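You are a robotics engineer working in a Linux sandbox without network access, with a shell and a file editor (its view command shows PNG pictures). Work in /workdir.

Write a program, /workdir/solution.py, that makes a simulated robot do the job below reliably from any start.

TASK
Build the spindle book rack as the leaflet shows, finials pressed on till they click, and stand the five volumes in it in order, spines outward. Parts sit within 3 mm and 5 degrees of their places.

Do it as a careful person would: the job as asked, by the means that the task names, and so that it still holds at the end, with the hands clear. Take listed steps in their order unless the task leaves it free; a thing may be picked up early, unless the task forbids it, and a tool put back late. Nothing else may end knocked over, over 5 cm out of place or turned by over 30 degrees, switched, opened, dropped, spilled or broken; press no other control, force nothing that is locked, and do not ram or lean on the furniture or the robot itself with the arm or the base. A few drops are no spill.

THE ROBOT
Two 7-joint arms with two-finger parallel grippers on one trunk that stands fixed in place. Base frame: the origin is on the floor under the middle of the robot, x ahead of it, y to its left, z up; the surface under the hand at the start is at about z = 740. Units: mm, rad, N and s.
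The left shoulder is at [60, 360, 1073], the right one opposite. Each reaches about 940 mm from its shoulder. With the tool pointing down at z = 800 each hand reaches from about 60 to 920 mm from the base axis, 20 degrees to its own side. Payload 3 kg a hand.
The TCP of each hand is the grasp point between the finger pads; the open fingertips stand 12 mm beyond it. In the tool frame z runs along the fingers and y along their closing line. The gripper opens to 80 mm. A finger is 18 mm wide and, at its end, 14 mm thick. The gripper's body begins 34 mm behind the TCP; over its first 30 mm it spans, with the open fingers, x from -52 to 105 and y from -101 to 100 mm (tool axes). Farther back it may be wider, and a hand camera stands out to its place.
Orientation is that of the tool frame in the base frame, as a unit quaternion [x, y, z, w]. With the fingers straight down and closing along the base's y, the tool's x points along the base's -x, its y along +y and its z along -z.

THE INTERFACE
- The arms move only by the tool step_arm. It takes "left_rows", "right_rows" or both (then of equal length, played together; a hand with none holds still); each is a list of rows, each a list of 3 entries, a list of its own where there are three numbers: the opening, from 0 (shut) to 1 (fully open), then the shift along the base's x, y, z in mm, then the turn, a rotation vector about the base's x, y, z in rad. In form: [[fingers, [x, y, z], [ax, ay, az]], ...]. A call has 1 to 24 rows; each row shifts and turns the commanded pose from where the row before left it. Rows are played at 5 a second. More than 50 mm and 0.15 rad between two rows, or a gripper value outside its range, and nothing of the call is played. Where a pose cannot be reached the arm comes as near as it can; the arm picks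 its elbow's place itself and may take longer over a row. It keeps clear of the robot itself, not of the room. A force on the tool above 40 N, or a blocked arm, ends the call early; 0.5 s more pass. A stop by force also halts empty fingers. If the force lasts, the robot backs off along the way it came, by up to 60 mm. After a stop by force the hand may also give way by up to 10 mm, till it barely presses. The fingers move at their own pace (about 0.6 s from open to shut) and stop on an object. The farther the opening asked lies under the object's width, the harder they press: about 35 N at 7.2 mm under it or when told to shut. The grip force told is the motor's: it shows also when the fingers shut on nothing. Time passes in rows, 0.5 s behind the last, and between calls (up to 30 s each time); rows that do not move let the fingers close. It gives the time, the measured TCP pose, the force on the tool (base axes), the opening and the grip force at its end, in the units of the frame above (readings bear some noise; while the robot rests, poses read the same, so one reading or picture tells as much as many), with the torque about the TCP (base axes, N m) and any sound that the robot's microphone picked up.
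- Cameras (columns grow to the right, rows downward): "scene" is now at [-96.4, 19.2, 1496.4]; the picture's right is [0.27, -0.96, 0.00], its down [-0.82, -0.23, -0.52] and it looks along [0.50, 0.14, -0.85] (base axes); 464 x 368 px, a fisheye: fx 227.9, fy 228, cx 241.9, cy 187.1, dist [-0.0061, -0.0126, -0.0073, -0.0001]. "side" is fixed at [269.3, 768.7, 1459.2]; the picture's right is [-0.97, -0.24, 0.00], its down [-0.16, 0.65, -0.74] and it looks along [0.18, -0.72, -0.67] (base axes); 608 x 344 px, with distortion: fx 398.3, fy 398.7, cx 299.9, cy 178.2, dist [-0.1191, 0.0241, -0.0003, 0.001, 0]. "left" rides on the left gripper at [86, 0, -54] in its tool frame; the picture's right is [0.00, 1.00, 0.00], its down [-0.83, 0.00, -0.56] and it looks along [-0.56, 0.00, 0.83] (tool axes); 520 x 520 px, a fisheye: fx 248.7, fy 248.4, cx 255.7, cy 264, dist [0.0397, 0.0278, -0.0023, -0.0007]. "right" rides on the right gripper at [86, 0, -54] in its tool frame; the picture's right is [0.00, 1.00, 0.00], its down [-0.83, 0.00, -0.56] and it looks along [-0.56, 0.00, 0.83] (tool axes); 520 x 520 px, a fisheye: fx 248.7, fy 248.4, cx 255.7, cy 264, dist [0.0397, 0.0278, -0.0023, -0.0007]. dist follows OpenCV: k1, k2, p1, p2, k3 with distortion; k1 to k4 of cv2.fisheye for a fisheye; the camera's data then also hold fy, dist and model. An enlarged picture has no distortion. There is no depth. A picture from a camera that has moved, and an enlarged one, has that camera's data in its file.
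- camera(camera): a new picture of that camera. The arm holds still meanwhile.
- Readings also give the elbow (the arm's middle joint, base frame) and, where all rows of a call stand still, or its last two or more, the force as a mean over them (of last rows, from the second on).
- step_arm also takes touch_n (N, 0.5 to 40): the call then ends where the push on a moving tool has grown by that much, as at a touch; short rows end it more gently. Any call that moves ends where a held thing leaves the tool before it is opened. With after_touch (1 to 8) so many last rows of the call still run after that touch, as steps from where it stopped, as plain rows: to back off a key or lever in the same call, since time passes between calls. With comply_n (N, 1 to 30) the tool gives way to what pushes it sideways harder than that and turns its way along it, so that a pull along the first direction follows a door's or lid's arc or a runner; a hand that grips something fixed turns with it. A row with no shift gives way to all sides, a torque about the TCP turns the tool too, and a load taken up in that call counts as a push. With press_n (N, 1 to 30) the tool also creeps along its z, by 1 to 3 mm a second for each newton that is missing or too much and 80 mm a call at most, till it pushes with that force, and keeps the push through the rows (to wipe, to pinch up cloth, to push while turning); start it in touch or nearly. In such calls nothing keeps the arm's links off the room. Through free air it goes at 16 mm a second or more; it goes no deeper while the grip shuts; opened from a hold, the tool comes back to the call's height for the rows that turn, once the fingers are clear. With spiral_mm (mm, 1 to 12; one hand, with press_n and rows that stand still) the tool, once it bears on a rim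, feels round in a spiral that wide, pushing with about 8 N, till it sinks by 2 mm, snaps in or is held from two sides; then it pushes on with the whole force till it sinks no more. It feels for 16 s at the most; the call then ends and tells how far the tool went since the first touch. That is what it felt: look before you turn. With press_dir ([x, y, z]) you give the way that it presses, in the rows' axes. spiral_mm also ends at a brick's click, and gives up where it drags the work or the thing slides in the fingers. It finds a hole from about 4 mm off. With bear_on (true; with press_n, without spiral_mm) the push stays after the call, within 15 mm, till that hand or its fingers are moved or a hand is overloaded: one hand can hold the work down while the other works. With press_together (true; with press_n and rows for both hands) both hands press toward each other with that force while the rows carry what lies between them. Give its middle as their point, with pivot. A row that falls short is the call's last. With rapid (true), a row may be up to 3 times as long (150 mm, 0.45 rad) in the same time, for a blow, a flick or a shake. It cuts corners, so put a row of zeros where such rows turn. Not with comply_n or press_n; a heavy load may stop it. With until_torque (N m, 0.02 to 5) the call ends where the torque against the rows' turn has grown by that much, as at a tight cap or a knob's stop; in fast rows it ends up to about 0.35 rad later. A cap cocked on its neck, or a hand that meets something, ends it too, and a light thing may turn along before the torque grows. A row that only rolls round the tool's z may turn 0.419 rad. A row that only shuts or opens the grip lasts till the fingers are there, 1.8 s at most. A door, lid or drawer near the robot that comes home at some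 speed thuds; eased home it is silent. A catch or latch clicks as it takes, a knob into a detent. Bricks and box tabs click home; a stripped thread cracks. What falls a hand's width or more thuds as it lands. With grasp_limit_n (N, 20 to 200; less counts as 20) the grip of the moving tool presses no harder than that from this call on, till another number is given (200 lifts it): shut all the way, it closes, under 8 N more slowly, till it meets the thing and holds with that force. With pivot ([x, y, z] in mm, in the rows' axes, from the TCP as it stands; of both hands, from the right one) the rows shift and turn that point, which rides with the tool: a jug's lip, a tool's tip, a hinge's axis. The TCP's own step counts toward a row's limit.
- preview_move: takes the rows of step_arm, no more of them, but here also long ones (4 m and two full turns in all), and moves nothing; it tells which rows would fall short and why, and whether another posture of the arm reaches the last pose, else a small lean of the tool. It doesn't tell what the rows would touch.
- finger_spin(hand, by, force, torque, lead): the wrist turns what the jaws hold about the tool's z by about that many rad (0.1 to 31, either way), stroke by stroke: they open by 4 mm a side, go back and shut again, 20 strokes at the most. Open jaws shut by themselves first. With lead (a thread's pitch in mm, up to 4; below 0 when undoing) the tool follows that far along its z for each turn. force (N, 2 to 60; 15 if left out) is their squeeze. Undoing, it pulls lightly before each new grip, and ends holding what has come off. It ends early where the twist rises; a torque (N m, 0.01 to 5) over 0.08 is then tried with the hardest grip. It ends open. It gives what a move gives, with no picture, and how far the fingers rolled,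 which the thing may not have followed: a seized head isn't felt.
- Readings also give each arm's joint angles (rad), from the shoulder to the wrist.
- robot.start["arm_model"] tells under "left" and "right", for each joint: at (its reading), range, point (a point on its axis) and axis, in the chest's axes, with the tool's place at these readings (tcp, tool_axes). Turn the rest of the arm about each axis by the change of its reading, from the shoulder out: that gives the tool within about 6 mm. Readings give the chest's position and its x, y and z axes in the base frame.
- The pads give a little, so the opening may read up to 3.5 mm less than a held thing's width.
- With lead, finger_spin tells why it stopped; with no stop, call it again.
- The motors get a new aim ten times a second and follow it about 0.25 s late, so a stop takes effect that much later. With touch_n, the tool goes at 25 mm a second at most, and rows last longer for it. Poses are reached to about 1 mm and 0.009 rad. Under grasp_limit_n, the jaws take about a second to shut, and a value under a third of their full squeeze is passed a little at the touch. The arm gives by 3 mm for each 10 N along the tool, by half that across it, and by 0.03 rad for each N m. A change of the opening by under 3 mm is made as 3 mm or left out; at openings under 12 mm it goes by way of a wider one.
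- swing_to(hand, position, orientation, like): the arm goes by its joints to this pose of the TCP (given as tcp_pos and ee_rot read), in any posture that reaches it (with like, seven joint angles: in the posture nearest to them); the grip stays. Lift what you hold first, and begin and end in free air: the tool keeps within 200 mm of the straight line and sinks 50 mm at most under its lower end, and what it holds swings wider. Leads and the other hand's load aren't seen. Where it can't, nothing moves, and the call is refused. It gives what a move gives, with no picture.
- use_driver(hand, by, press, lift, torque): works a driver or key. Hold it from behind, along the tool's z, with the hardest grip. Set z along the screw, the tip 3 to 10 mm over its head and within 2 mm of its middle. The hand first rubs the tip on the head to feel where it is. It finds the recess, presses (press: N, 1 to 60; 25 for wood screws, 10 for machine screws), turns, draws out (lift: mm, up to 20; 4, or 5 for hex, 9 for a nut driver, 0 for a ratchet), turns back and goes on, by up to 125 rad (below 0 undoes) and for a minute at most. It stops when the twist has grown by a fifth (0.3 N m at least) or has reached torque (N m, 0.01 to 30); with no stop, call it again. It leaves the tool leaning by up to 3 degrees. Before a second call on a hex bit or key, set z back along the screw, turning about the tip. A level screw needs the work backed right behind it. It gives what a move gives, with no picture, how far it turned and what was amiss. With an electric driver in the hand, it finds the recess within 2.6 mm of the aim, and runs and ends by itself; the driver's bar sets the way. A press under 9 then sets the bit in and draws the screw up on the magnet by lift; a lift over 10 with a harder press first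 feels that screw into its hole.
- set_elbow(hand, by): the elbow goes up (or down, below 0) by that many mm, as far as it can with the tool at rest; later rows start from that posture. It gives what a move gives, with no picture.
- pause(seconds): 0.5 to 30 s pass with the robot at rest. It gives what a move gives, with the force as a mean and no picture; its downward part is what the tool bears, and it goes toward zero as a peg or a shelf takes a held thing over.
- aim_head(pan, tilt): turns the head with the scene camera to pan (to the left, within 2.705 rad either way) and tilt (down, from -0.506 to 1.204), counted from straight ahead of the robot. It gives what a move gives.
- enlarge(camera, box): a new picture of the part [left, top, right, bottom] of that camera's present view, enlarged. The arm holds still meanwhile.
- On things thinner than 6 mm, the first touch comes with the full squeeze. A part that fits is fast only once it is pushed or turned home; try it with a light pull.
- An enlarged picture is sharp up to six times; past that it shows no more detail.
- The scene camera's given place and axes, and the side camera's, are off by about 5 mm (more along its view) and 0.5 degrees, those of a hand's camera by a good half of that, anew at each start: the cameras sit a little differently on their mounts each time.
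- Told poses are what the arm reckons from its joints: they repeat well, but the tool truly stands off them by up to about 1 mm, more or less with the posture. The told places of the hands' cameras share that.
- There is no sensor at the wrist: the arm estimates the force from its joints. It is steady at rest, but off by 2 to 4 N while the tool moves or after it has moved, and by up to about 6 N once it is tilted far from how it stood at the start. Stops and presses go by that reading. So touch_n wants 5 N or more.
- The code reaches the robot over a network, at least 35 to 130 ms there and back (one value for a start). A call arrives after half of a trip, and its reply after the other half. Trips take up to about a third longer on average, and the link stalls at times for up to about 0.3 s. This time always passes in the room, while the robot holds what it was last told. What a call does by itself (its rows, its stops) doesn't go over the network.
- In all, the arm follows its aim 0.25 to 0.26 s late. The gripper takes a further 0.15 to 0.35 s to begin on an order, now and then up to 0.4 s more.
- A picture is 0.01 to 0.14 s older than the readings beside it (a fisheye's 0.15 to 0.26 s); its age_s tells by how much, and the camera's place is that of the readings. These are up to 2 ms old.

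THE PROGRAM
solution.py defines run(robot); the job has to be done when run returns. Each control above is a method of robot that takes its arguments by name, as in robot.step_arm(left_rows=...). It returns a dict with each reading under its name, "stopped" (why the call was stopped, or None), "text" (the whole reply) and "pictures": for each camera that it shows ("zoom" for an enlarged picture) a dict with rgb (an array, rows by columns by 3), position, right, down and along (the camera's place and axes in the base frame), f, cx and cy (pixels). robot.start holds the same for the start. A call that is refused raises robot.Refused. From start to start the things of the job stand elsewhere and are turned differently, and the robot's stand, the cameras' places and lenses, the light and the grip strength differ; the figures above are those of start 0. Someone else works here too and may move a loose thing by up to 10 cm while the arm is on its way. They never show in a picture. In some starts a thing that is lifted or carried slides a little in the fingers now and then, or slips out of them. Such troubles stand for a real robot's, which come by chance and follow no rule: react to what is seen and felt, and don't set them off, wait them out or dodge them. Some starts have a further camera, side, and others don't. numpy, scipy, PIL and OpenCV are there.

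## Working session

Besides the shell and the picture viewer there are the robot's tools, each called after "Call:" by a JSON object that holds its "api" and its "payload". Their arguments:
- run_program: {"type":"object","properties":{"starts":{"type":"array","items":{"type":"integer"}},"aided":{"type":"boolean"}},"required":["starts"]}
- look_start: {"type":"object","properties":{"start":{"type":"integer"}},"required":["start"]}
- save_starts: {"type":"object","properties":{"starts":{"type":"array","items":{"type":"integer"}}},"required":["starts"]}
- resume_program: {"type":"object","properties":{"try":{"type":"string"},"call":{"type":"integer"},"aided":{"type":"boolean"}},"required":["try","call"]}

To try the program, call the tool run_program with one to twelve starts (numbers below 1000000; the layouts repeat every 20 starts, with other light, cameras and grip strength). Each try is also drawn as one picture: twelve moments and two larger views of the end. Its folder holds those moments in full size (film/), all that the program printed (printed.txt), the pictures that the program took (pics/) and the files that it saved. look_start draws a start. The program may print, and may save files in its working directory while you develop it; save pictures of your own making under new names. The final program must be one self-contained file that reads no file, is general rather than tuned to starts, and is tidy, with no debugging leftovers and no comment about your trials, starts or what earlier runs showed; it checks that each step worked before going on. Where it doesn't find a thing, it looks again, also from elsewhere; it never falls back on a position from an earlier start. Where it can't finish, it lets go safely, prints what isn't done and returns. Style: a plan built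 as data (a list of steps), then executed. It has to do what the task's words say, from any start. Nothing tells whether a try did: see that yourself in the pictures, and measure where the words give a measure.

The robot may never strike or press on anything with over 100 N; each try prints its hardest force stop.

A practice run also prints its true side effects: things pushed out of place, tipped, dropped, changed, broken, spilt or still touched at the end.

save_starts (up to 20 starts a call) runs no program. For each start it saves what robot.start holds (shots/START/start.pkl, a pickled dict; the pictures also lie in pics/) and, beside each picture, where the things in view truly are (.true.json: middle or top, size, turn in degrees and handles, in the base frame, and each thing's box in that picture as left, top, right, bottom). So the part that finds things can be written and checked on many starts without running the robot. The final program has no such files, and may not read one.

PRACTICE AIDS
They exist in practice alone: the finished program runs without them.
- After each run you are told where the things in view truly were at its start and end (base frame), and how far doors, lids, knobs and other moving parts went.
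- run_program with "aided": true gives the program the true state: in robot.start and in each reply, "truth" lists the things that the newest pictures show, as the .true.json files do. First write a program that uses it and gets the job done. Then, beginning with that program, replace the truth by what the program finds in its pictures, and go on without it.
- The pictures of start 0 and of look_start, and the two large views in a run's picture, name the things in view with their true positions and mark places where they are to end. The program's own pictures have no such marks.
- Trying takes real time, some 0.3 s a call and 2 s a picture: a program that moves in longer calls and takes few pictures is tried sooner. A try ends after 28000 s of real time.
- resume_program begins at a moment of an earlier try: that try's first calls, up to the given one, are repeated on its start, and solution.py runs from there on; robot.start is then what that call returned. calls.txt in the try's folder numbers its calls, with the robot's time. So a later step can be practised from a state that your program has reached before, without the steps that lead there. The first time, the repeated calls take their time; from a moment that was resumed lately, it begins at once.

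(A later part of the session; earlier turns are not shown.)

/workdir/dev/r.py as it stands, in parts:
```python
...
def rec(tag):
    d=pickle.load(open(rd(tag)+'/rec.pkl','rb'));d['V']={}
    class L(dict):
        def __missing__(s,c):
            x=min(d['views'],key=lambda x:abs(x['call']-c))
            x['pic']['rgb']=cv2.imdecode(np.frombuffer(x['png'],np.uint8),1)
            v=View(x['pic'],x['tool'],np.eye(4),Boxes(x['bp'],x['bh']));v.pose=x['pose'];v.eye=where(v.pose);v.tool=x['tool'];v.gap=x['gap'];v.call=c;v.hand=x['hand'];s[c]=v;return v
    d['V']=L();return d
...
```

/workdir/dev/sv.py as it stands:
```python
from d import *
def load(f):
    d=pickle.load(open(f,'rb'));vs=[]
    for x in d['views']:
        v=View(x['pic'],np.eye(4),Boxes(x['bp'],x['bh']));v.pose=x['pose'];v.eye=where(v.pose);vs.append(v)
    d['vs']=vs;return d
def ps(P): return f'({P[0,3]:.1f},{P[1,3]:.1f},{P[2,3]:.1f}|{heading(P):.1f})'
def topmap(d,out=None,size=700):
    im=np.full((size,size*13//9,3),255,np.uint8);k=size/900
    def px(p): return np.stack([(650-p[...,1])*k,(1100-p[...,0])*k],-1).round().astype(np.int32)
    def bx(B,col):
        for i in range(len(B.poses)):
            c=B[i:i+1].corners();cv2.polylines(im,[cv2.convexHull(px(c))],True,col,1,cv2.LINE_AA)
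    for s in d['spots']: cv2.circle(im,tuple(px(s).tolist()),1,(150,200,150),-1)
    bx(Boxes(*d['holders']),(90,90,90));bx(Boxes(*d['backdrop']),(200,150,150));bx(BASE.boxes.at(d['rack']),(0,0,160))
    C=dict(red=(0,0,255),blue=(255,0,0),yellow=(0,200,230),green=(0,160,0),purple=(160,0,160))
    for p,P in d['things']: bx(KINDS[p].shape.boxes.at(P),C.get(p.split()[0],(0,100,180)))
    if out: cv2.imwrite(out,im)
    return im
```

Call:
{"api": "run_program", "payload": {"starts": [352,353,354,355,356,357,358,359], "aided": true}}

```text
start 352: the program ran to its end; ended at 1599 s after 1129 calls; force stops 0; side effects: none; picture: runs/066_start352/film.png
truly, at the start (base frame, mm): rack base middle [655.0, 65.0, 757.0], turned -81.0 degrees; spindle middle [745.0, -110.0, 796.0], turned 0.0 degrees; spindle middle [745.0, -160.0, 796.0], turned 0.0 degrees; spindle middle [745.0, -210.0, 796.0], turned 0.0 degrees; spindle middle [745.0, -260.0, 796.0], turned 0.0 degrees; long rail middle [535.0, 70.0, 747.0], turned -90.0 degrees; short rail middle [462.0, 146.0, 747.0], turned -12.0 degrees; short rail middle [457.0, -17.0, 747.0], turned 145.0 degrees; divider middle [601.0, -158.0, 784.0], turned -72.0 degrees; divider middle [616.0, -204.0, 784.0], turned -72.0 degrees; divider middle [631.0, -250.0, 784.0], turned -72.0 degrees; divider middle [646.0, -295.0, 784.0], turned -72.0 degrees; red volume middle [696.0, 397.0, 817.0], turned -88.0 degrees; blue volume middle [564.0, 293.0, 817.0], turned -88.0 degrees; yellow volume middle [698.0, 331.0, 817.0], turned -88.0 degrees; green volume middle [701.0, 265.0, 817.0], turned -88.0 degrees
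truly, at the end (base frame, mm): rack base middle [655.0, 65.0, 757.0], turned -81.0 degrees; spindle middle [745.0, -110.0, 796.0], turned 0.0 degrees; spindle middle [745.0, -160.0, 796.0], turned 0.0 degrees; spindle middle [745.0, -210.0, 796.0], turned 0.0 degrees; spindle middle [745.0, -260.0, 796.0], turned 0.0 degrees; long rail middle [530.0, -489.0, 747.0], turned 165.0 degrees; short rail middle [462.0, 146.0, 747.0], turned -12.0 degrees; short rail middle [457.0, -17.0, 747.0], turned 145.0 degrees; divider middle [644.0, 84.0, 796.0], turned -81.0 degrees; divider middle [656.0, 5.0, 796.0], turned 99.0 degrees; divider middle [638.0, 123.0, 796.0], turned -81.0 degrees; divider middle [650.0, 45.0, 796.0], turned -82.0 degrees; red volume middle [696.0, 397.0, 817.0], turned -88.0 degrees; blue volume middle [564.0, 293.0, 817.0], turned -88.0 degrees; yellow volume middle [698.0, 331.0, 817.0], turned -88.0 degrees; green volume middle [701.0, 265.0, 817.0], turned -88.0 degrees
off: back left spindle:[288.4, 5.5, -12.0]t0 back right spindle:[85.4, 5.5, -12.0]t0 front left spindle:[288.4, 117.5, -12.0]t0 front right spindle:[85.4, 117.5, -12.0]t0 11 clicks 0 318 MB

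start 353: the program ran to its end; ended at 1213 s after 834 calls; force stops 0; side effects: none; picture: runs/066_start353/film.png
truly, at the start (base frame, mm): rack base middle [577.0, 110.0, 757.0], turned -90.0 degrees; spindle middle [637.0, -81.0, 796.0], turned -4.0 degrees; spindle middle [634.0, -131.0, 796.0], turned -4.0 degrees; spindle middle [630.0, -181.0, 796.0], turned -4.0 degrees; spindle middle [627.0, -231.0, 796.0], turned -4.0 degrees; long rail middle [308.0, 47.0, 747.0], turned -90.0 degrees; short rail middle [435.0, 163.0, 747.0], turned -7.0 degrees; short rail middle [414.0, 28.0, 747.0], turned -116.0 degrees; divider middle [524.0, -73.0, 784.0], turned -90.0 degrees; divider middle [524.0, -121.0, 784.0], turned -90.0 degrees; divider middle [524.0, -169.0, 784.0], turned -90.0 degrees; divider middle [524.0, -217.0, 784.0], turned -90.0 degrees; red volume middle [613.0, 431.0, 817.0], turned -90.0 degrees; blue volume middle [477.0, 332.0, 817.0], turned -90.0 degrees; yellow volume middle [613.0, 365.0, 817.0], turned -90.0 degrees; green volume middle [613.0, 299.0, 817.0], turned -90.0 degrees
truly, at the end (base frame, mm): rack base middle [548.0, 109.0, 757.0], turned -90.0 degrees; spindle middle [637.0, -81.0, 796.0], turned -4.0 degrees; spindle middle [634.0, -131.0, 796.0], turned -4.0 degrees; spindle middle [630.0, -181.0, 796.0], turned -4.0 degrees; spindle middle [627.0, -231.0, 796.0], turned -4.0 degrees; long rail middle [308.0, 47.0, 747.0], turned -90.0 degrees; short rail middle [530.0, -400.0, 747.0], turned -90.0 degrees; short rail middle [380.0, 49.0, 747.0], turned 180.0 degrees; divider middle [540.0, 168.0, 796.0], turned -90.0 degrees; divider middle [540.0, 89.0, 796.0], turned -90.0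 degrees; divider middle [540.0, 50.0, 796.0], turned 91.0 degrees; divider middle [541.0, 129.0, 796.0], turned -90.0 degrees; red volume middle [613.0, 431.0, 817.0], turned -90.0 degrees; blue volume middle [477.0, 332.0, 817.0], turned -90.0 degrees; yellow volume middle [613.0, 365.0, 817.0], turned -90.0 degrees; green volume middle [613.0, 299.0, 817.0], turned -90.0 degrees
off: back left spindle:[291.5, 33.0, -12.0]t0 back right spindle:[88.5, 33.0, -12.0]t0 front left spindle:[291.5, 145.0, -12.0]t0 front right spindle:[88.5, 145.0, -12.0]t0 11 clicks 0 317 MB

start 354: the program ran to its end; ended at 1016 s after 705 calls; force stops 0; side effects: none; picture: runs/066_start354/film.png
truly, at the start (base frame, mm): rack base middle [573.0, 81.0, 757.0], turned -96.0 degrees; spindle middle [637.0, -129.0, 796.0], turned 2.0 degrees; spindle middle [639.0, -179.0, 796.0], turned 2.0 degrees; spindle middle [640.0, -229.0, 796.0], turned 2.0 degrees; spindle middle [641.0, -279.0, 796.0], turned 2.0 degrees; long rail middle [323.0, 95.0, 747.0], turned -94.0 degrees; short rail middle [401.0, 148.0, 747.0], turned -8.0 degrees; short rail middle [384.0, -250.0, 747.0], turned 73.0 degrees; divider middle [539.0, -121.0, 784.0], turned -91.0 degrees; divider middle [538.0, -169.0, 784.0], turned -91.0 degrees; divider middle [537.0, -217.0, 784.0], turned -91.0 degrees; divider middle [536.0, -265.0, 784.0], turned -91.0 degrees; red volume middle [601.0, 401.0, 817.0], turned -90.0 degrees; blue volume middle [465.0, 302.0, 817.0], turned -90.0 degrees; yellow volume middle [601.0, 335.0, 817.0], turned -90.0 degrees; green volume middle [600.0, 269.0, 817.0], turned -90.0 degrees
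truly, at the end (base frame, mm): rack base middle [554.0, 83.0, 757.0], turned -96.0 degrees; spindle middle [637.0, -129.0, 796.0], turned 2.0 degrees; spindle middle [639.0, -179.0, 796.0], turned 2.0 degrees; spindle middle [640.0, -229.0, 796.0], turned 2.0 degrees; spindle middle [641.0, -279.0, 796.0], turned 2.0 degrees; long rail middle [323.0, 95.0, 747.0], turned -94.0 degrees; short rail middle [401.0, 148.0, 747.0], turned -8.0 degrees; short rail middle [384.0, -250.0, 747.0], turned 73.0 degrees; divider middle [552.0, 143.0, 796.0], turned -96.0 degrees; divider middle [548.0, 104.0, 796.0], turned -96.0 degrees; divider middle [544.0, 65.0, 796.0], turned -96.0 degrees; divider middle [540.0, 25.0, 796.0], turned -96.0 degrees; red volume middle [601.0, 401.0, 817.0], turned -90.0 degrees; blue volume middle [465.0, 302.0, 817.0], turned -90.0 degrees; yellow volume middle [601.0, 335.0, 817.0], turned -90.0 degrees; green volume middle [600.0, 269.0, 817.0], turned -90.0 degrees
off: back left spindle:[303.7, 48.7, -12.0]t0 back right spindle:[100.7, 48.7, -12.0]t0 front left spindle:[303.7, 160.7, -12.0]t0 front right spindle:[100.7, 160.7, -12.0]t0 11 clicks 0 313 MB

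start 355: the program ran to its end; ended at 1761 s after 1192 calls; force stops 0; side effects: none; picture: runs/066_start355/film.png
truly, at the start (base frame, mm): rack base middle [710.0, 170.0, 757.0], turned -90.0 degrees; spindle middle [798.0, 4.0, 796.0], turned -2.0 degrees; spindle middle [796.0, -46.0, 796.0], turned -2.0 degrees; spindle middle [794.0, -96.0, 796.0], turned -2.0 degrees; spindle middle [792.0, -146.0, 796.0], turned -2.0 degrees; long rail middle [811.0, 188.0, 747.0], turned 90.0 degrees; short rail middle [523.0, 296.0, 747.0], turned 13.0 degrees; short rail middle [640.0, -266.0, 747.0], turned -155.0 degrees; divider middle [694.0, 7.0, 784.0], turned -89.0 degrees; divider middle [694.0, -41.0, 784.0], turned -89.0 degrees; divider middle [695.0, -89.0, 784.0], turned -89.0 degrees; divider middle [695.0, -137.0, 784.0], turned -89.0 degrees; red volume middle [763.0, 481.0, 817.0], turned -90.0 degrees; blue volume middle [627.0, 382.0, 817.0], turned -90.0 degrees; yellow volume middle [763.0, 415.0, 817.0], turned -90.0 degrees; green volume middle [763.0, 349.0, 817.0], turned -90.0 degrees
truly, at the end (base frame, mm): rack base middle [520.0, 171.0, 757.0], turned -91.0 degrees; spindle middle [798.0, 3.0, 796.0], turned -2.0 degrees; spindle middle [796.0, -47.0, 796.0], turned -2.0 degrees; spindle middle [794.0, -97.0, 796.0], turned -2.0 degrees; spindle middle [792.0, -147.0, 796.0], turned -2.0 degrees; long rail middle [726.0, 179.0, 747.0], turned 107.0 degrees; short rail middle [499.0, -159.0, 747.0], turned 0.0 degrees; short rail middle [642.0, -265.0, 747.0], turned -157.0 degrees; divider middle [510.0, 112.0, 796.0], turned -91.0 degrees; divider middle [514.0, 231.0, 796.0], turned -92.0 degrees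; divider middle [513.0, 191.0, 796.0], turned -91.0 degrees; divider middle [511.0, 152.0, 796.0], turned -92.0 degrees; red volume middle [763.0, 481.0, 817.0], turned -90.0 degrees; blue volume middle [627.0, 382.0, 817.0], turned -90.0 degrees; yellow volume middle [763.0, 415.0, 817.0], turned -90.0 degrees; green volume middle [763.0, 349.0, 817.0], turned -90.0 degrees
off: back left spindle:[264.6, 224.9, -12.0]t0 back right spindle:[61.6, 224.9, -12.0]t0 front left spindle:[264.6, 336.9, -12.0]t0 front right spindle:[61.6, 336.9, -12.0]t0 11 clicks 0 309 MB

start 356: the program ran to its end; ended at 1752 s after 1279 calls; force stops 0; side effects: none; picture: runs/066_start356/film.png
truly, at the start (base frame, mm): rack base middle [716.0, -31.0, 757.0], turned -89.0 degrees; spindle middle [798.0, -228.0, 796.0], turned -1.0 degrees; spindle middle [798.0, -278.0, 796.0], turned -1.0 degrees; spindle middle [797.0, -328.0, 796.0], turned -1.0 degrees; spindle middle [796.0, -378.0, 796.0], turned -1.0 degrees; long rail middle [586.0, -26.0, 747.0], turned -101.0 degrees; short rail middle [531.0, 197.0, 747.0], turned 167.0 degrees; short rail middle [533.0, -225.0, 747.0], turned -114.0 degrees; divider middle [691.0, -200.0, 784.0], turned -93.0 degrees; divider middle [689.0, -248.0, 784.0], turned -93.0 degrees; divider middle [686.0, -296.0, 784.0], turned -93.0 degrees; divider middle [684.0, -344.0, 784.0], turned -93.0 degrees; red volume middle [763.0, 281.0, 817.0], turned -90.0 degrees; blue volume middle [627.0, 182.0, 817.0], turned -90.0 degrees; yellow volume middle [763.0, 215.0, 817.0], turned -90.0 degrees; green volume middle [763.0, 149.0, 817.0], turned -90.0 degrees
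truly, at the end (base frame, mm): rack base middle [722.0, -41.0, 757.0], turned -89.0 degrees; spindle middle [798.0, -228.0, 796.0], turned -1.0 degrees; spindle middle [798.0, -278.0, 796.0], turned -1.0 degrees; spindle middle [797.0, -328.0, 796.0], turned -1.0 degrees; spindle middle [796.0, -378.0, 796.0], turned -1.0 degrees; long rail middle [590.0, -520.0, 747.0], turned 165.0 degrees; short rail middle [531.0, 197.0, 747.0], turned 167.0 degrees; short rail middle [533.0, -225.0, 747.0], turned -114.0 degrees; divider middle [715.0, -21.0, 796.0], turned -89.0 degrees; divider middle [714.0, -61.0, 796.0], turned 91.0 degrees; divider middle [714.0, 18.0, 796.0], turned -90.0 degrees; divider middle [715.0, -100.0, 796.0], turned -90.0 degrees; red volume middle [763.0, 281.0, 817.0], turned -90.0 degrees; blue volume middle [627.0, 182.0, 817.0], turned -90.0 degrees; yellow volume middle [763.0, 215.0, 817.0], turned -90.0 degrees; green volume middle [763.0, 149.0, 817.0], turned -90.0 degrees
off: back left spindle:[289.8, 16.7, -12.0]t0 back right spindle:[86.8, 16.7, -12.0]t0 front left spindle:[289.8, 128.7, -12.0]t0 front right spindle:[86.8, 128.7, -12.0]t0 11 clicks 0 316 MB

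start 357: the program ran to its end; ended at 705 s after 496 calls; force stops 0; side effects: none; picture: runs/066_start357/film.png
truly, at the start (base frame, mm): rack base middle [679.0, 63.0, 757.0], turned -90.0 degrees; spindle middle [711.0, -122.0, 796.0], turned -3.0 degrees; spindle middle [708.0, -172.0, 796.0], turned -3.0 degrees; spindle middle [706.0, -222.0, 796.0], turned -3.0 degrees; spindle middle [703.0, -272.0, 796.0], turned -3.0 degrees; long rail middle [539.0, 77.0, 747.0], turned -84.0 degrees; short rail middle [433.0, 140.0, 747.0], turned 8.0 degrees; short rail middle [460.0, -79.0, 747.0], turned 153.0 degrees; divider middle [573.0, -114.0, 784.0], turned -79.0 degrees; divider middle [582.0, -161.0, 784.0], turned -79.0 degrees; divider middle [591.0, -209.0, 784.0], turned -79.0 degrees; divider middle [600.0, -256.0, 784.0], turned -79.0 degrees; red volume middle [713.0, 381.0, 817.0], turned -90.0 degrees; blue volume middle [577.0, 282.0, 817.0], turned -90.0 degrees; yellow volume middle [713.0, 315.0, 817.0], turned -90.0 degrees; green volume middle [713.0, 249.0, 817.0], turned -90.0 degrees
truly, at the end (base frame, mm): rack base middle [641.0, 64.0, 757.0], turned -89.0 degrees; spindle middle [711.0, -122.0, 796.0], turned -3.0 degrees; spindle middle [708.0, -172.0, 796.0], turned -3.0 degrees; spindle middle [706.0, -222.0, 796.0], turned -3.0 degrees; spindle middle [703.0, -272.0, 796.0], turned -3.0 degrees; long rail middle [560.0, -400.0, 747.0], turned -180.0 degrees; short rail middle [433.0, 140.0, 747.0], turned 8.0 degrees; short rail middle [460.0, -79.0, 747.0], turned 153.0 degrees; divider middle [634.0, 5.0, 796.0], turned -89.0 degrees; divider middle [633.0, 44.0, 796.0], turned -89.0 degrees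; divider middle [633.0, 84.0, 796.0], turned -89.0 degrees; divider middle [632.0, 123.0, 796.0], turned -89.0 degrees; red volume middle [713.0, 381.0, 817.0], turned -90.0 degrees; blue volume middle [577.0, 282.0, 817.0], turned -90.0 degrees; yellow volume middle [713.0, 315.0, 817.0], turned -90.0 degrees; green volume middle [713.0, 249.0, 817.0], turned -90.0 degrees
off: back left spindle:[288.7, 10.7, -12.0]t0 back right spindle:[85.7, 10.7, -12.0]t0 front left spindle:[288.7, 122.7, -12.0]t0 front right spindle:[85.7, 122.7, -12.0]t0 11 clicks 0 322 MB

start 358: the program ran to its end; ended at 8056 s after 7081 calls; force stops 0; side effects: none; picture: runs/066_start358/film.png
truly, at the start (base frame, mm): rack base middle [658.0, 18.0, 757.0], turned -93.0 degrees; spindle middle [745.0, -160.0, 796.0], turned 0.0 degrees; spindle middle [745.0, -210.0, 796.0], turned 0.0 degrees; spindle middle [745.0, -260.0, 796.0], turned 0.0 degrees; spindle middle [745.0, -310.0, 796.0], turned 0.0 degrees; long rail middle [531.0, -61.0, 747.0], turned -95.0 degrees; short rail middle [435.0, 174.0, 747.0], turned -164.0 degrees; short rail middle [475.0, -75.0, 747.0], turned -11.0 degrees; divider middle [649.0, -168.0, 784.0], turned -93.0 degrees; divider middle [647.0, -215.0, 784.0], turned -93.0 degrees; divider middle [644.0, -263.0, 784.0], turned -93.0 degrees; divider middle [642.0, -311.0, 784.0], turned -93.0 degrees; red volume middle [713.0, 331.0, 817.0], turned -90.0 degrees; blue volume middle [577.0, 232.0, 817.0], turned -90.0 degrees; yellow volume middle [713.0, 265.0, 817.0], turned -90.0 degrees; green volume middle [713.0, 199.0, 817.0], turned -90.0 degrees
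truly, at the end (base frame, mm): rack base middle [646.0, 20.0, 757.0], turned -93.0 degrees; spindle middle [745.0, -160.0, 796.0], turned 0.0 degrees; spindle middle [745.0, -210.0, 796.0], turned 0.0 degrees; spindle middle [745.0, -260.0, 796.0], turned 0.0 degrees; spindle middle [745.0, -310.0, 796.0], turned 0.0 degrees; long rail middle [531.0, -61.0, 747.0], turned -95.0 degrees; short rail middle [435.0, 174.0, 747.0], turned -164.0 degrees; short rail middle [475.0, -75.0, 747.0], turned -11.0 degrees; divider middle [649.0, -117.0, 782.0], turned -93.0 degrees; divider middle [638.0, 40.0, 796.0], turned -93.0 degrees; divider middle [640.0, 79.0, 796.0], turned -93.0 degrees; divider middle [645.0, -112.0, 770.0], turned -93.0 degrees; red volume middle [713.0, 331.0, 817.0], turned -90.0 degrees; blue volume middle [577.0, 232.0, 817.0], turned -90.0 degrees; yellow volume middle [713.0, 265.0, 817.0], turned -90.0 degrees; green volume middle [713.0, 199.0, 817.0], turned -90.0 degrees
divider 3 <run_path>.Trouble: the divider cannot be got at
off: divider 3:[-39.2, -1.0, 0.0]t0 divider 4:[-78.4, -1.0, 0.0]t0 back left spindle:[276.1, 52.3, -12.0]t0 back right spindle:[73.1, 52.3, -12.0]t0 13 clicks 0 322 MB

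start 359: the program ran to its end; ended at 808 s after 578 calls; force stops 0; side effects: none; picture: runs/066_start359/film.png
truly, at the start (base frame, mm): rack base middle [507.0, 35.0, 757.0], turned -91.0 degrees; spindle middle [595.0, -160.0, 796.0], turned 0.0 degrees; spindle middle [595.0, -210.0, 796.0], turned 0.0 degrees; spindle middle [595.0, -260.0, 796.0], turned 0.0 degrees; spindle middle [595.0, -310.0, 796.0], turned 0.0 degrees; long rail middle [391.0, 30.0, 747.0], turned -87.0 degrees; short rail middle [342.0, 86.0, 747.0], turned -6.0 degrees; short rail middle [302.0, -255.0, 747.0], turned -149.0 degrees; divider middle [454.0, -146.0, 784.0], turned -74.0 degrees; divider middle [467.0, -193.0, 784.0], turned -74.0 degrees; divider middle [480.0, -239.0, 784.0], turned -74.0 degrees; divider middle [493.0, -285.0, 784.0], turned -74.0 degrees; red volume middle [563.0, 331.0, 817.0], turned -90.0 degrees; blue volume middle [427.0, 232.0, 817.0], turned -90.0 degrees; yellow volume middle [563.0, 265.0, 817.0], turned -90.0 degrees; green volume middle [563.0, 199.0, 817.0], turned -90.0 degrees
truly, at the end (base frame, mm): rack base middle [496.0, 35.0, 757.0], turned -91.0 degrees; spindle middle [595.0, -160.0, 796.0], turned 0.0 degrees; spindle middle [595.0, -210.0, 796.0], turned 0.0 degrees; spindle middle [595.0, -260.0, 796.0], turned 0.0 degrees; spindle middle [595.0, -310.0, 796.0], turned 0.0 degrees; long rail middle [561.0, -400.0, 747.0], turned -165.0 degrees; short rail middle [342.0, 86.0, 747.0], turned -6.0 degrees; short rail middle [302.0, -255.0, 747.0], turned -149.0 degrees; divider middle [488.0, 95.0, 796.0], turned 90.0 degrees; divider middle [488.0, 55.0, 796.0], turned -91.0 degrees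; divider middle [486.0, -24.0, 796.0], turned -91.0 degrees; divider middle [487.0, 16.0, 796.0], turned -91.0 degrees; red volume middle [563.0, 331.0, 817.0], turned -90.0 degrees; blue volume middle [427.0, 232.0, 817.0], turned -90.0 degrees; yellow volume middle [563.0, 265.0, 817.0], turned -90.0 degrees; green volume middle [563.0, 199.0, 817.0], turned -90.0 degrees
off: back left spindle:[294.7, 46.4, -12.0]t0 back right spindle:[91.7, 46.4, -12.0]t0 front left spindle:[294.7, 158.4, -12.0]t0 front right spindle:[91.7, 158.4, -12.0]t0 11 clicks 0 329 MB
```

```bash
cd /workdir; for d in runs/066*; do echo "== $d"; grep -E "DROPPED|^ !!|UNREACHED|OFF" $d/log.txt | cut -c1-110 | uniq -c | head -16; done
```

```text
== runs/066_start352
      2  !! the divider slipped out of the jaws
      5  !! the divider cannot be got at
      5  !! the fingers met something on their way to the divider
      1  !! the right hand finds no free way
      1  !! the divider slipped out of the jaws
      1  !! the divider did not come along
      1  !! the divider slipped out of the jaws
== runs/066_start353
      1    #205 OFF left d[4.7, -0.5, 0.9] r[-0.2, 0.4, 0.0] q [0.59, 0.66, -0.2, 2.1, -0.39, 0.07, 0.84] plan [0.51, 
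      3  !! the divider slipped out of the jaws
      2  !! the divider is not where it was
      1  !! the divider slipped out of the jaws
      1  !! the divider is not where it was
      1  !! the divider did not come along
== runs/066_start354
      1    #161 OFF left d[4.3, -1.1, 0.6] r[0.0, 0.4, 0.1] q [0.3, 0.69, 0.1, 1.97, -0.89, 0.21, 1.12] plan [0.54, 0.
      1    #162 OFF left d[3.6, -0.7, 2.9] r[0.0, 0.3, -0.0] q [0.17, 0.48, 0.27, 2.07, -0.71, 0.35, 0.93] plan [0.48,
      2  !! the divider slipped out of the jaws
      4  !! the divider cannot be got at
      1  !! the divider slipped out of the jaws
== runs/066_start355
      1    #158 OFF left d[4.8, -0.2, 2.9] r[-0.1, 0.5, 0.2] q [0.1, 0.99, 0.21, 1.36, -0.29, 0.73, 0.41] plan [0.26, 
      1    #227 OFF left d[6.3, -0.8, 4.3] r[-0.1, 0.6, 0.3] q [0.04, 0.73, 0.28, 1.87, -0.33, 0.59, 0.5] plan [0.31, 
      1    #240 OFF left d[5.3, -0.3, 3.7] r[-0.1, 0.6, 0.0] q [0.04, 0.62, 0.28, 2.08, -0.35, 0.48, 0.56] plan [0.34,
      1  !! the long rail is not where it was
      2  !! the divider slipped out of the jaws
      2  !! no divider is to be seen
      1  !! the divider slipped out of the jaws
== runs/066_start356
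      1  !! the rack is not where it was
      1    #189 OFF right d[3.4, 1.7, -1.8] r[0.1, 0.5, 0.1] q [0.58, 0.98, -0.18, 1.47, -0.15, 0.31, 0.62] plan [0.46
      1    #190 OFF right d[2.0, -1.1, 7.0] r[-0.0, 0.1, 0.0] q [0.58, 0.79, -0.18, 1.54, -0.15, 0.43, 0.58] plan [0.4
      1  !! the divider slipped out of the jaws
      2  !! the divider is not where it was
      5  !! the divider cannot be got at
      2  !! the fingers met something on their way to the divider
      1  !! the divider slipped out of the jaws
      1  !! the right hand finds no free way
      1  !! the divider slipped out of the jaws
      1  !! the left hand was stopped on its way
      1  !! the divider is not where it was
== runs/066_start357
      1    #183 OFF left d[4.6, -1.5, 0.1] r[0.2, 0.4, 0.1] q [0.23, 0.89, 0.18, 1.62, -0.94, 0.34, 1.18] plan [0.47, 
      1    #184 OFF left d[4.6, -0.2, 3.9] r[-0.4, 0.5, 0.2] q [0.13, 0.7, 0.31, 1.71, -0.85, 0.47, 1.06] plan [0.45, 
      1    #198 OFF left d[4.9, -0.9, 3.0] r[-0.2, 0.3, 0.1] q [0.09, 1.02, 0.44, 1.37, -0.5, 0.86, 0.68] plan [0.42, 
      3  !! the divider slipped out of the jaws
== runs/066_start358
      1    #159 OFF left d[4.8, -1.0, 2.1] r[0.0, 0.5, 0.2] q [0.18, 1.06, 0.41, 1.3, -0.54, 0.81, 0.71] plan [0.48, 1
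      3  !! the divider slipped out of the jaws
     13  !! the divider cannot be got at
== runs/066_start359
      1    #197 OFF left d[5.0, -0.3, 2.0] r[0.0, 0.3, -0.0] q [-0.0, 0.76, 0.56, 1.96, -0.81, 0.57, 1.1] plan [0.57, 
      4  !! the divider slipped out of the jaws
```

```bash
cd /workdir && for s in 358 352 356 355; do echo "== $s"; grep -E "DROPPED|^ !!|^ *#[0-9]+ (push|grasp|search|draw_rack|dig_out)|search @" runs/066_start$s/log.txt | grep -vE "rail|finial" | sed 's/, /,/g; s/ rel0.0//; s/ r\[.*//' | cut -c1-135 | head -$([ $s = 358 ] && echo 26 || echo 44); done
```

```text
== 358
 #142 draw_rack (648.0,18.6,740.0|-92.8)
 #162 grasp divider(641.5,-312.0,746.0|87.0) Way[right c3.9 [641.0,-312.0,811.0] yaw-3 lean[0.0,0.0]]
 !! the divider slipped out of the jaws
 #185 search divider(639.6,-116.7,895.7|-92.6) 110
  search @219 s0.66 d[0.2,0.1,0.6]
 #219 grasp divider(644.0,-264.1,746.0|87.0) Way[right c3.8 [644.0,-264.0,811.0] yaw-3 lean[0.0,0.0]]
 #248 grasp divider(646.5,-216.1,746.0|87.0) Way[right c4.9 [646.0,-216.0,811.0] yaw-3 lean[0.0,0.0]]
 !! the divider slipped out of the jaws
 #268 search divider(640.0,-41.3,894.8|-92.7) 110
  search @301 s0.69 d[-0.4,0.1,-0.7]
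#301 dig_out divider(643.3,-69.1,773.1|-93.0)
 #301 grasp divider(643.3,-69.1,773.1|-93.0) Way[right c5.0 [643.0,-69.0,838.0] yaw-3 lean[-0.0,-0.0]]
 #332 grasp divider(649.0,-168.2,746.0|87.0) Way[right c4.8 [649.0,-168.0,811.0] yaw-3 lean[0.0,0.0]]
 !! the divider slipped out of the jaws
 #352 search divider(644.6,-111.5,894.7|-93.1) 110
  search @386 s0.68 d[-0.4,-0.3,0.2]
  search @403 s0.65 d[14.9,-1.1,3.3]
 !! the divider cannot be got at
 #459 search divider(644.1,-139.6,743.4|-92.8) 150
  search @493 s0.65 d[0.1,-0.5,0.5]
 #493 search divider(644.6,-111.5,894.7|-93.1) 150
  search @527 s0.32 d[2.2,-4.3,-9.6]
  search @544 s0.30 d[0.8,-3.4,-0.2]
  search @561 s0.27 d[6.2,-2.7,-8.2]
 !! the divider cannot be got at
 #620 search divider(648.1,-144.8,755.9|-93.2) 190
== 352
 #168 grasp divider(600.8,-159.6,746.0|108.2) Way[right c3.6 [601.0,-160.0,811.0] yaw18 lean[0.0,0.0]]
 !! the divider slipped out of the jaws
 #188 search divider(606.4,-118.6,896.0|-73.1) 110
  search @222 s0.78 d[0.2,0.1,0.8]
 #222 grasp divider(630.8,-250.8,746.0|108.2) Way[right c3.6 [631.0,-251.0,811.0] yaw18 lean[0.0,0.0]]
 #251 grasp divider(645.9,-296.3,746.0|108.2) Way[right c4.8 [646.0,-296.0,811.0] yaw18 lean[0.0,0.0]]
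 !! the divider slipped out of the jaws
 #271 search divider(646.4,-215.0,895.1|-73.7) 110
  search @305 s0.79 d[0.1,-0.5,-0.1]
 !! the divider cannot be got at
 #311 search divider(643.9,-252.6,757.0|-78.9) 150
  search @345 s0.78 d[0.1,-0.8,0.6]
 #345 search divider(617.4,-205.5,747.3|108.6) 150
  search @379 s0.76 d[-1.3,0.2,1.2]
 !! the divider cannot be got at
 #385 search divider(617.0,-206.1,747.9|-71.9) 190
  search @423 s0.79 d[-0.3,-0.9,0.8]
 #423 search divider(643.9,-252.4,757.0|-79.0) 190
  search @457 s0.78 d[-0.1,-0.4,2.4]
 !! the divider cannot be got at
 #463 search divider(617.9,-206.0,748.0|-72.0) 110
  search @497 s0.76 d[-0.0,-0.6,0.4]
 #497 search divider(643.7,-252.7,756.9|-78.9) 110
  search @531 s0.79 d[0.5,-0.2,0.5]
 !! the divider cannot be got at
 #537 search divider(617.3,-206.1,748.2|-72.0) 150
  search @571 s0.77 d[-0.5,-1.0,1.2]
 #571 search divider(643.9,-252.6,757.4|-79.0) 150
  search @605 s0.75 d[1.2,-0.3,1.1]
 !! the divider cannot be got at
 #611 search divider(617.5,-205.4,747.4|-71.9) 190
  search @649 s0.77 d[-0.0,-0.8,0.2]
 #649 search divider(644.0,-252.5,757.4|-78.9) 190
  search @683 s0.77 d[-0.2,-0.6,1.7]
  #683 grasp divider(601.4,-158.4,746.4|-71.7) Way[right c19.9 [601.0,-160.0,821.0] yaw18 lean[1.0,-0.0]]
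 !! the fingers met something on their way to the divider
  #698 grasp divider(601.3,-158.2,746.8|-71.1) Way[right c19.7 [601.0,-159.0,822.0] yaw19 lean[1.0,-0.0]]
 !! the fingers met something on their way to the divider
  #713 grasp divider(600.7,-158.6,747.0|-70.9) Way[right c20.0 [601.0,-160.0,822.0] yaw19 lean[1.0,-0.0]]
 !! the fingers met something on their way to the divider
  #728 grasp divider(600.4,-158.5,747.1|-71.0) Way[right c20.6 [600.0,-160.0,822.0] yaw19 lean[1.0,-0.0]]
 !! the fingers met something on their way to the divider
  #743 grasp divider(600.5,-158.5,747.2|-71.0) Way[left c20.5 [600.0,-160.0,822.0] yaw19 lean[1.0,-0.0]]
 !! the fingers met something on their way to the divider
== 356
 #164 draw_rack (695.4,-31.3,740.0|-88.6)
 !! the rack is not where it was
 #177 draw_rack (694.1,-42.3,740.0|-88.8)
 #192 grasp divider(683.7,-344.0,746.0|87.3) Way[right c3.7 [684.0,-344.0,811.0] yaw-3 lean[0.0,0.0]]
 !! the divider slipped out of the jaws
 #212 search divider(686.7,-163.9,894.5|-91.0) 110
  search @246 s0.49 d[-1.3,-0.3,0.2]
 #246 grasp divider(686.0,-296.1,746.0|87.3) Way[right c4.9 [686.0,-296.0,816.0] yaw-3 lean[0.0,0.0]]
 !! the divider is not where it was
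 #258 search divider(686.0,-296.1,746.0|-92.7) 150
  search @292 s0.81 d[0.4,-1.0,0.2]
 #292 grasp divider(687.0,-294.4,746.9|-92.7) Way[right c6.4 [686.0,-312.0,809.0] yaw-3 lean[16.0,-0.0]]
 #321 push divider(689.6,-282.9,772.9|-93.1) Way[right c28.7 [692.0,-216.0,832.0] yaw-93 lean[-0.0,40.0]]
 !! the divider is not where it was
 #333 search divider(689.6,-282.9,772.9|-93.1) 110
  search @367 s0.50 d[0.1,0.0,0.4]
 !! the divider cannot be got at
 #373 search divider(688.1,-300.2,751.7|-92.9) 150
  search @407 s0.71 d[0.1,-0.1,0.4]
 #407 search divider(689.0,-249.1,746.4|87.0) 150
  search @441 s0.52 d[3.5,-1.0,-7.1]
 !! the divider cannot be got at
 #447 search divider(688.3,-300.2,751.6|-92.5) 190
  search @480 s0.55 d[0.3,-1.7,-4.2]
  search @498 s0.73 d[-2.4,-1.0,2.1]
 #498 search divider(688.9,-249.3,747.7|-92.6) 190
  search @531 s0.44 d[-5.6,-1.3,-1.4]
  search @548 s0.51 d[5.1,0.3,-7.7]
 !! the divider cannot be got at
 #554 search divider(688.4,-300.7,750.8|-93.1) 110
  search @588 s0.70 d[0.9,-0.8,0.8]
 #588 search divider(689.7,-248.7,747.5|-92.7) 110
  search @622 s0.53 d[-0.7,-2.6,-0.2]
 !! the divider cannot be got at
 #628 search divider(688.0,-300.3,752.0|-92.5) 150
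  search @662 s0.71 d[-4.8,0.4,0.0]
 #662 search divider(689.2,-248.9,747.1|-92.6) 150
  search @696 s0.50 d[2.5,-1.0,5.4]
  search @712 s0.41 d[0.5,0.9,-1.9]
  search @730 s0.32 d[-0.3,2.7,-1.0]
 !! the divider cannot be got at
 #787 search divider(689.3,-249.2,747.0|-92.5) 190
  search @821 s0.72 d[2.4,-1.0,0.0]
 #821 search divider(688.0,-300.3,752.0|-92.5) 190
== 355
 #142 draw_rack (699.7,170.3,740.0|-89.9)
 #209 draw_rack (578.3,170.4,740.0|-91.3)
 #230 draw_rack (521.6,171.1,739.5|-91.3)
  search @310 s0.82 d[0.1,0.3,-0.3]
 #310 grasp divider(693.0,7.6,746.0|90.6) Way[left c3.3 [693.0,8.0,811.0] yaw1 lean[0.0,0.0]]
 !! the divider slipped out of the jaws
 #334 search divider(590.6,133.6,895.3|-90.5) 110
  search @373 s0.32 d[-12.0,-1.5,6.0]
  search @394 s0.31 d[0.3,1.3,-0.2]
  search @419 s0.27 d[4.7,-10.1,-0.2]
 #466 grasp divider(693.6,-40.4,746.0|90.6) Way[left c3.3 [694.0,-40.0,811.0] yaw1 lean[0.0,0.0]]
 #495 grasp divider(694.6,-136.4,746.0|90.6) Way[right c5.1 [695.0,-136.0,811.0] yaw1 lean[0.0,0.0]]
 !! the divider slipped out of the jaws
 #519 search divider(693.6,-137.1,894.8|-89.5) 110
  search @557 s0.79 d[1.7,-0.8,0.3]
 #557 search divider(590.6,133.6,895.3|-90.5) 110
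  search @595 s0.46 d[-11.0,7.2,5.9]
  search @612 s0.25 d[4.8,-3.5,-2.0]
  search @633 s0.29 d[-11.2,-1.2,-6.6]
 #688 grasp divider(694.1,-88.4,746.0|90.6) Way[right c5.2 [694.0,-88.0,811.0] yaw1 lean[0.0,0.0]]
 #720 grasp divider(695.6,-135.5,745.9|-89.3) Way[right c5.1 [696.0,-136.0,811.0] yaw1 lean[1.0,0.0]]
 !! no divider is to be seen
 #760 search divider(693.6,-137.1,894.8|-89.5) 110
  search @795 s0.14 d[1.0,-1.3,0.1]
  search @812 s0.17 d[-4.9,-2.2,-2.2]
 #812 search divider(590.6,133.6,895.3|-90.5) 110
  search @851 s0.34 d[4.8,-6.3,0.6]
  search @872 s0.34 d[-2.3,-0.0,1.2]
  search @893 s0.33 d[5.4,-4.3,0.4]
 !! no divider is to be seen
 #956 search divider(693.6,-137.1,894.8|-89.5) 150
  search @990 s0.16 d[-2.8,-1.1,0.6]
  search @1007 s0.15 d[-8.7,-3.6,6.0]
  search @1024 s0.30 d[-0.7,1.8,4.6]
 #1024 search divider(590.6,133.6,895.3|-90.5) 150
  search @1058 s0.70 d[1.6,-1.6,0.2]
  #1058 grasp divider(754.7,23.4,761.7|90.3) Way[right c3.5 [752.0,62.0,771.0] yaw185 lean[2.0,48.0]]
 !! the divider slipped out of the jaws
 #1081 search divider(556.6,-221.4,926.3|140.8) 190
  search @1115 s0.74 d[0.0,0.2,0.0]
  #1115 grasp divider(538.9,-208.7,755.4|178.3) Way[right c3.8 [577.0,-188.0,758.0] yaw-34 lean[-4.0,7.0]]
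  #1136 grasp divider(530.4,-467.7,744.9|90.3) Way[right c1.2 [530.0,-430.0,755.0] yaw0 lean[0.0,48.0]]
 #1158 grasp divider(518.7,-396.5,784.7|150.5) Way[right c6.9 [486.0,-454.0,785.0] yaw-120 lean[-0.0,75.0]]
```

```bash
cd /workdir && dev/py dev/r.py 066_start358 378n 382n 066_start352 301n 683n 066_start355 342n 346n; dev/py - <<'E'
from r import *
for run in ('066_start358','066_start352','066_start356'):
    d=rec(run);print(run,[(n,s['call']) for n,s in d['states']])
E
grep -E "NEAR|DROPP" runs/066_start35[2568]/log.txt | cut -c1-150; sed -n '/#743 grasp/,$p' runs/066_start352/log.txt | grep -E "^ !!|^ *#[0-9]+ (push|grasp|search|draw_rack|dig_out)|search @" | sed 's/, /,/g; s/ rel0.0//; s/ r\[.*//' | cut -c1-135 | head -12
```

```text
066_start358 [('room', 101), ('divider 1', 162), ('divider 2', 248), ('divider 3', 332), ('end', 7080)]
066_start352 [('room', 104), ('divider 1', 168), ('divider 2', 251), ('divider 3', 822), ('divider 4', 1062), ('end', 1128)]
066_start356 [('room', 102), ('divider 1', 192), ('divider 2', 321), ('divider 3', 984), ('divider 4', 1209), ('end', 1278)]
  #743 grasp divider(600.5,-158.5,747.2|-71.0) Way[left c20.5 [600.0,-160.0,822.0] yaw19 lean[1.0,-0.0]]
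 !! the fingers met something on their way to the divider
  #767 grasp divider(599.8,-158.0,747.2|-70.8) Way[left c19.6 [600.0,-159.0,822.0] yaw19 lean[1.0,-0.0]]
 #794 grasp divider(529.3,-71.3,740.0|179.8) Way[left c4.9 [529.0,-71.0,805.0] yaw-90 lean[0.0,0.0]]
  #822 grasp divider(618.0,-205.5,747.6|-71.9) Way[right c18.8 [610.0,-185.0,819.0] yaw18 lean[-17.0,-1.0]]
 !! the right hand finds no free way
 !! the divider slipped out of the jaws
 #850 search divider(614.1,-199.1,897.8|-71.4) 150
  search @885 s0.88 d[-2.1,-0.2,-0.3]
  #885 grasp divider(643.3,-255.4,759.8|-87.3) Way[right c14.0 [650.0,-214.0,777.0] yaw19 lean[5.0,-2.0]]
 !! the divider did not come along
 #902 search divider(642.6,-256.7,769.3|97.6) 190
```

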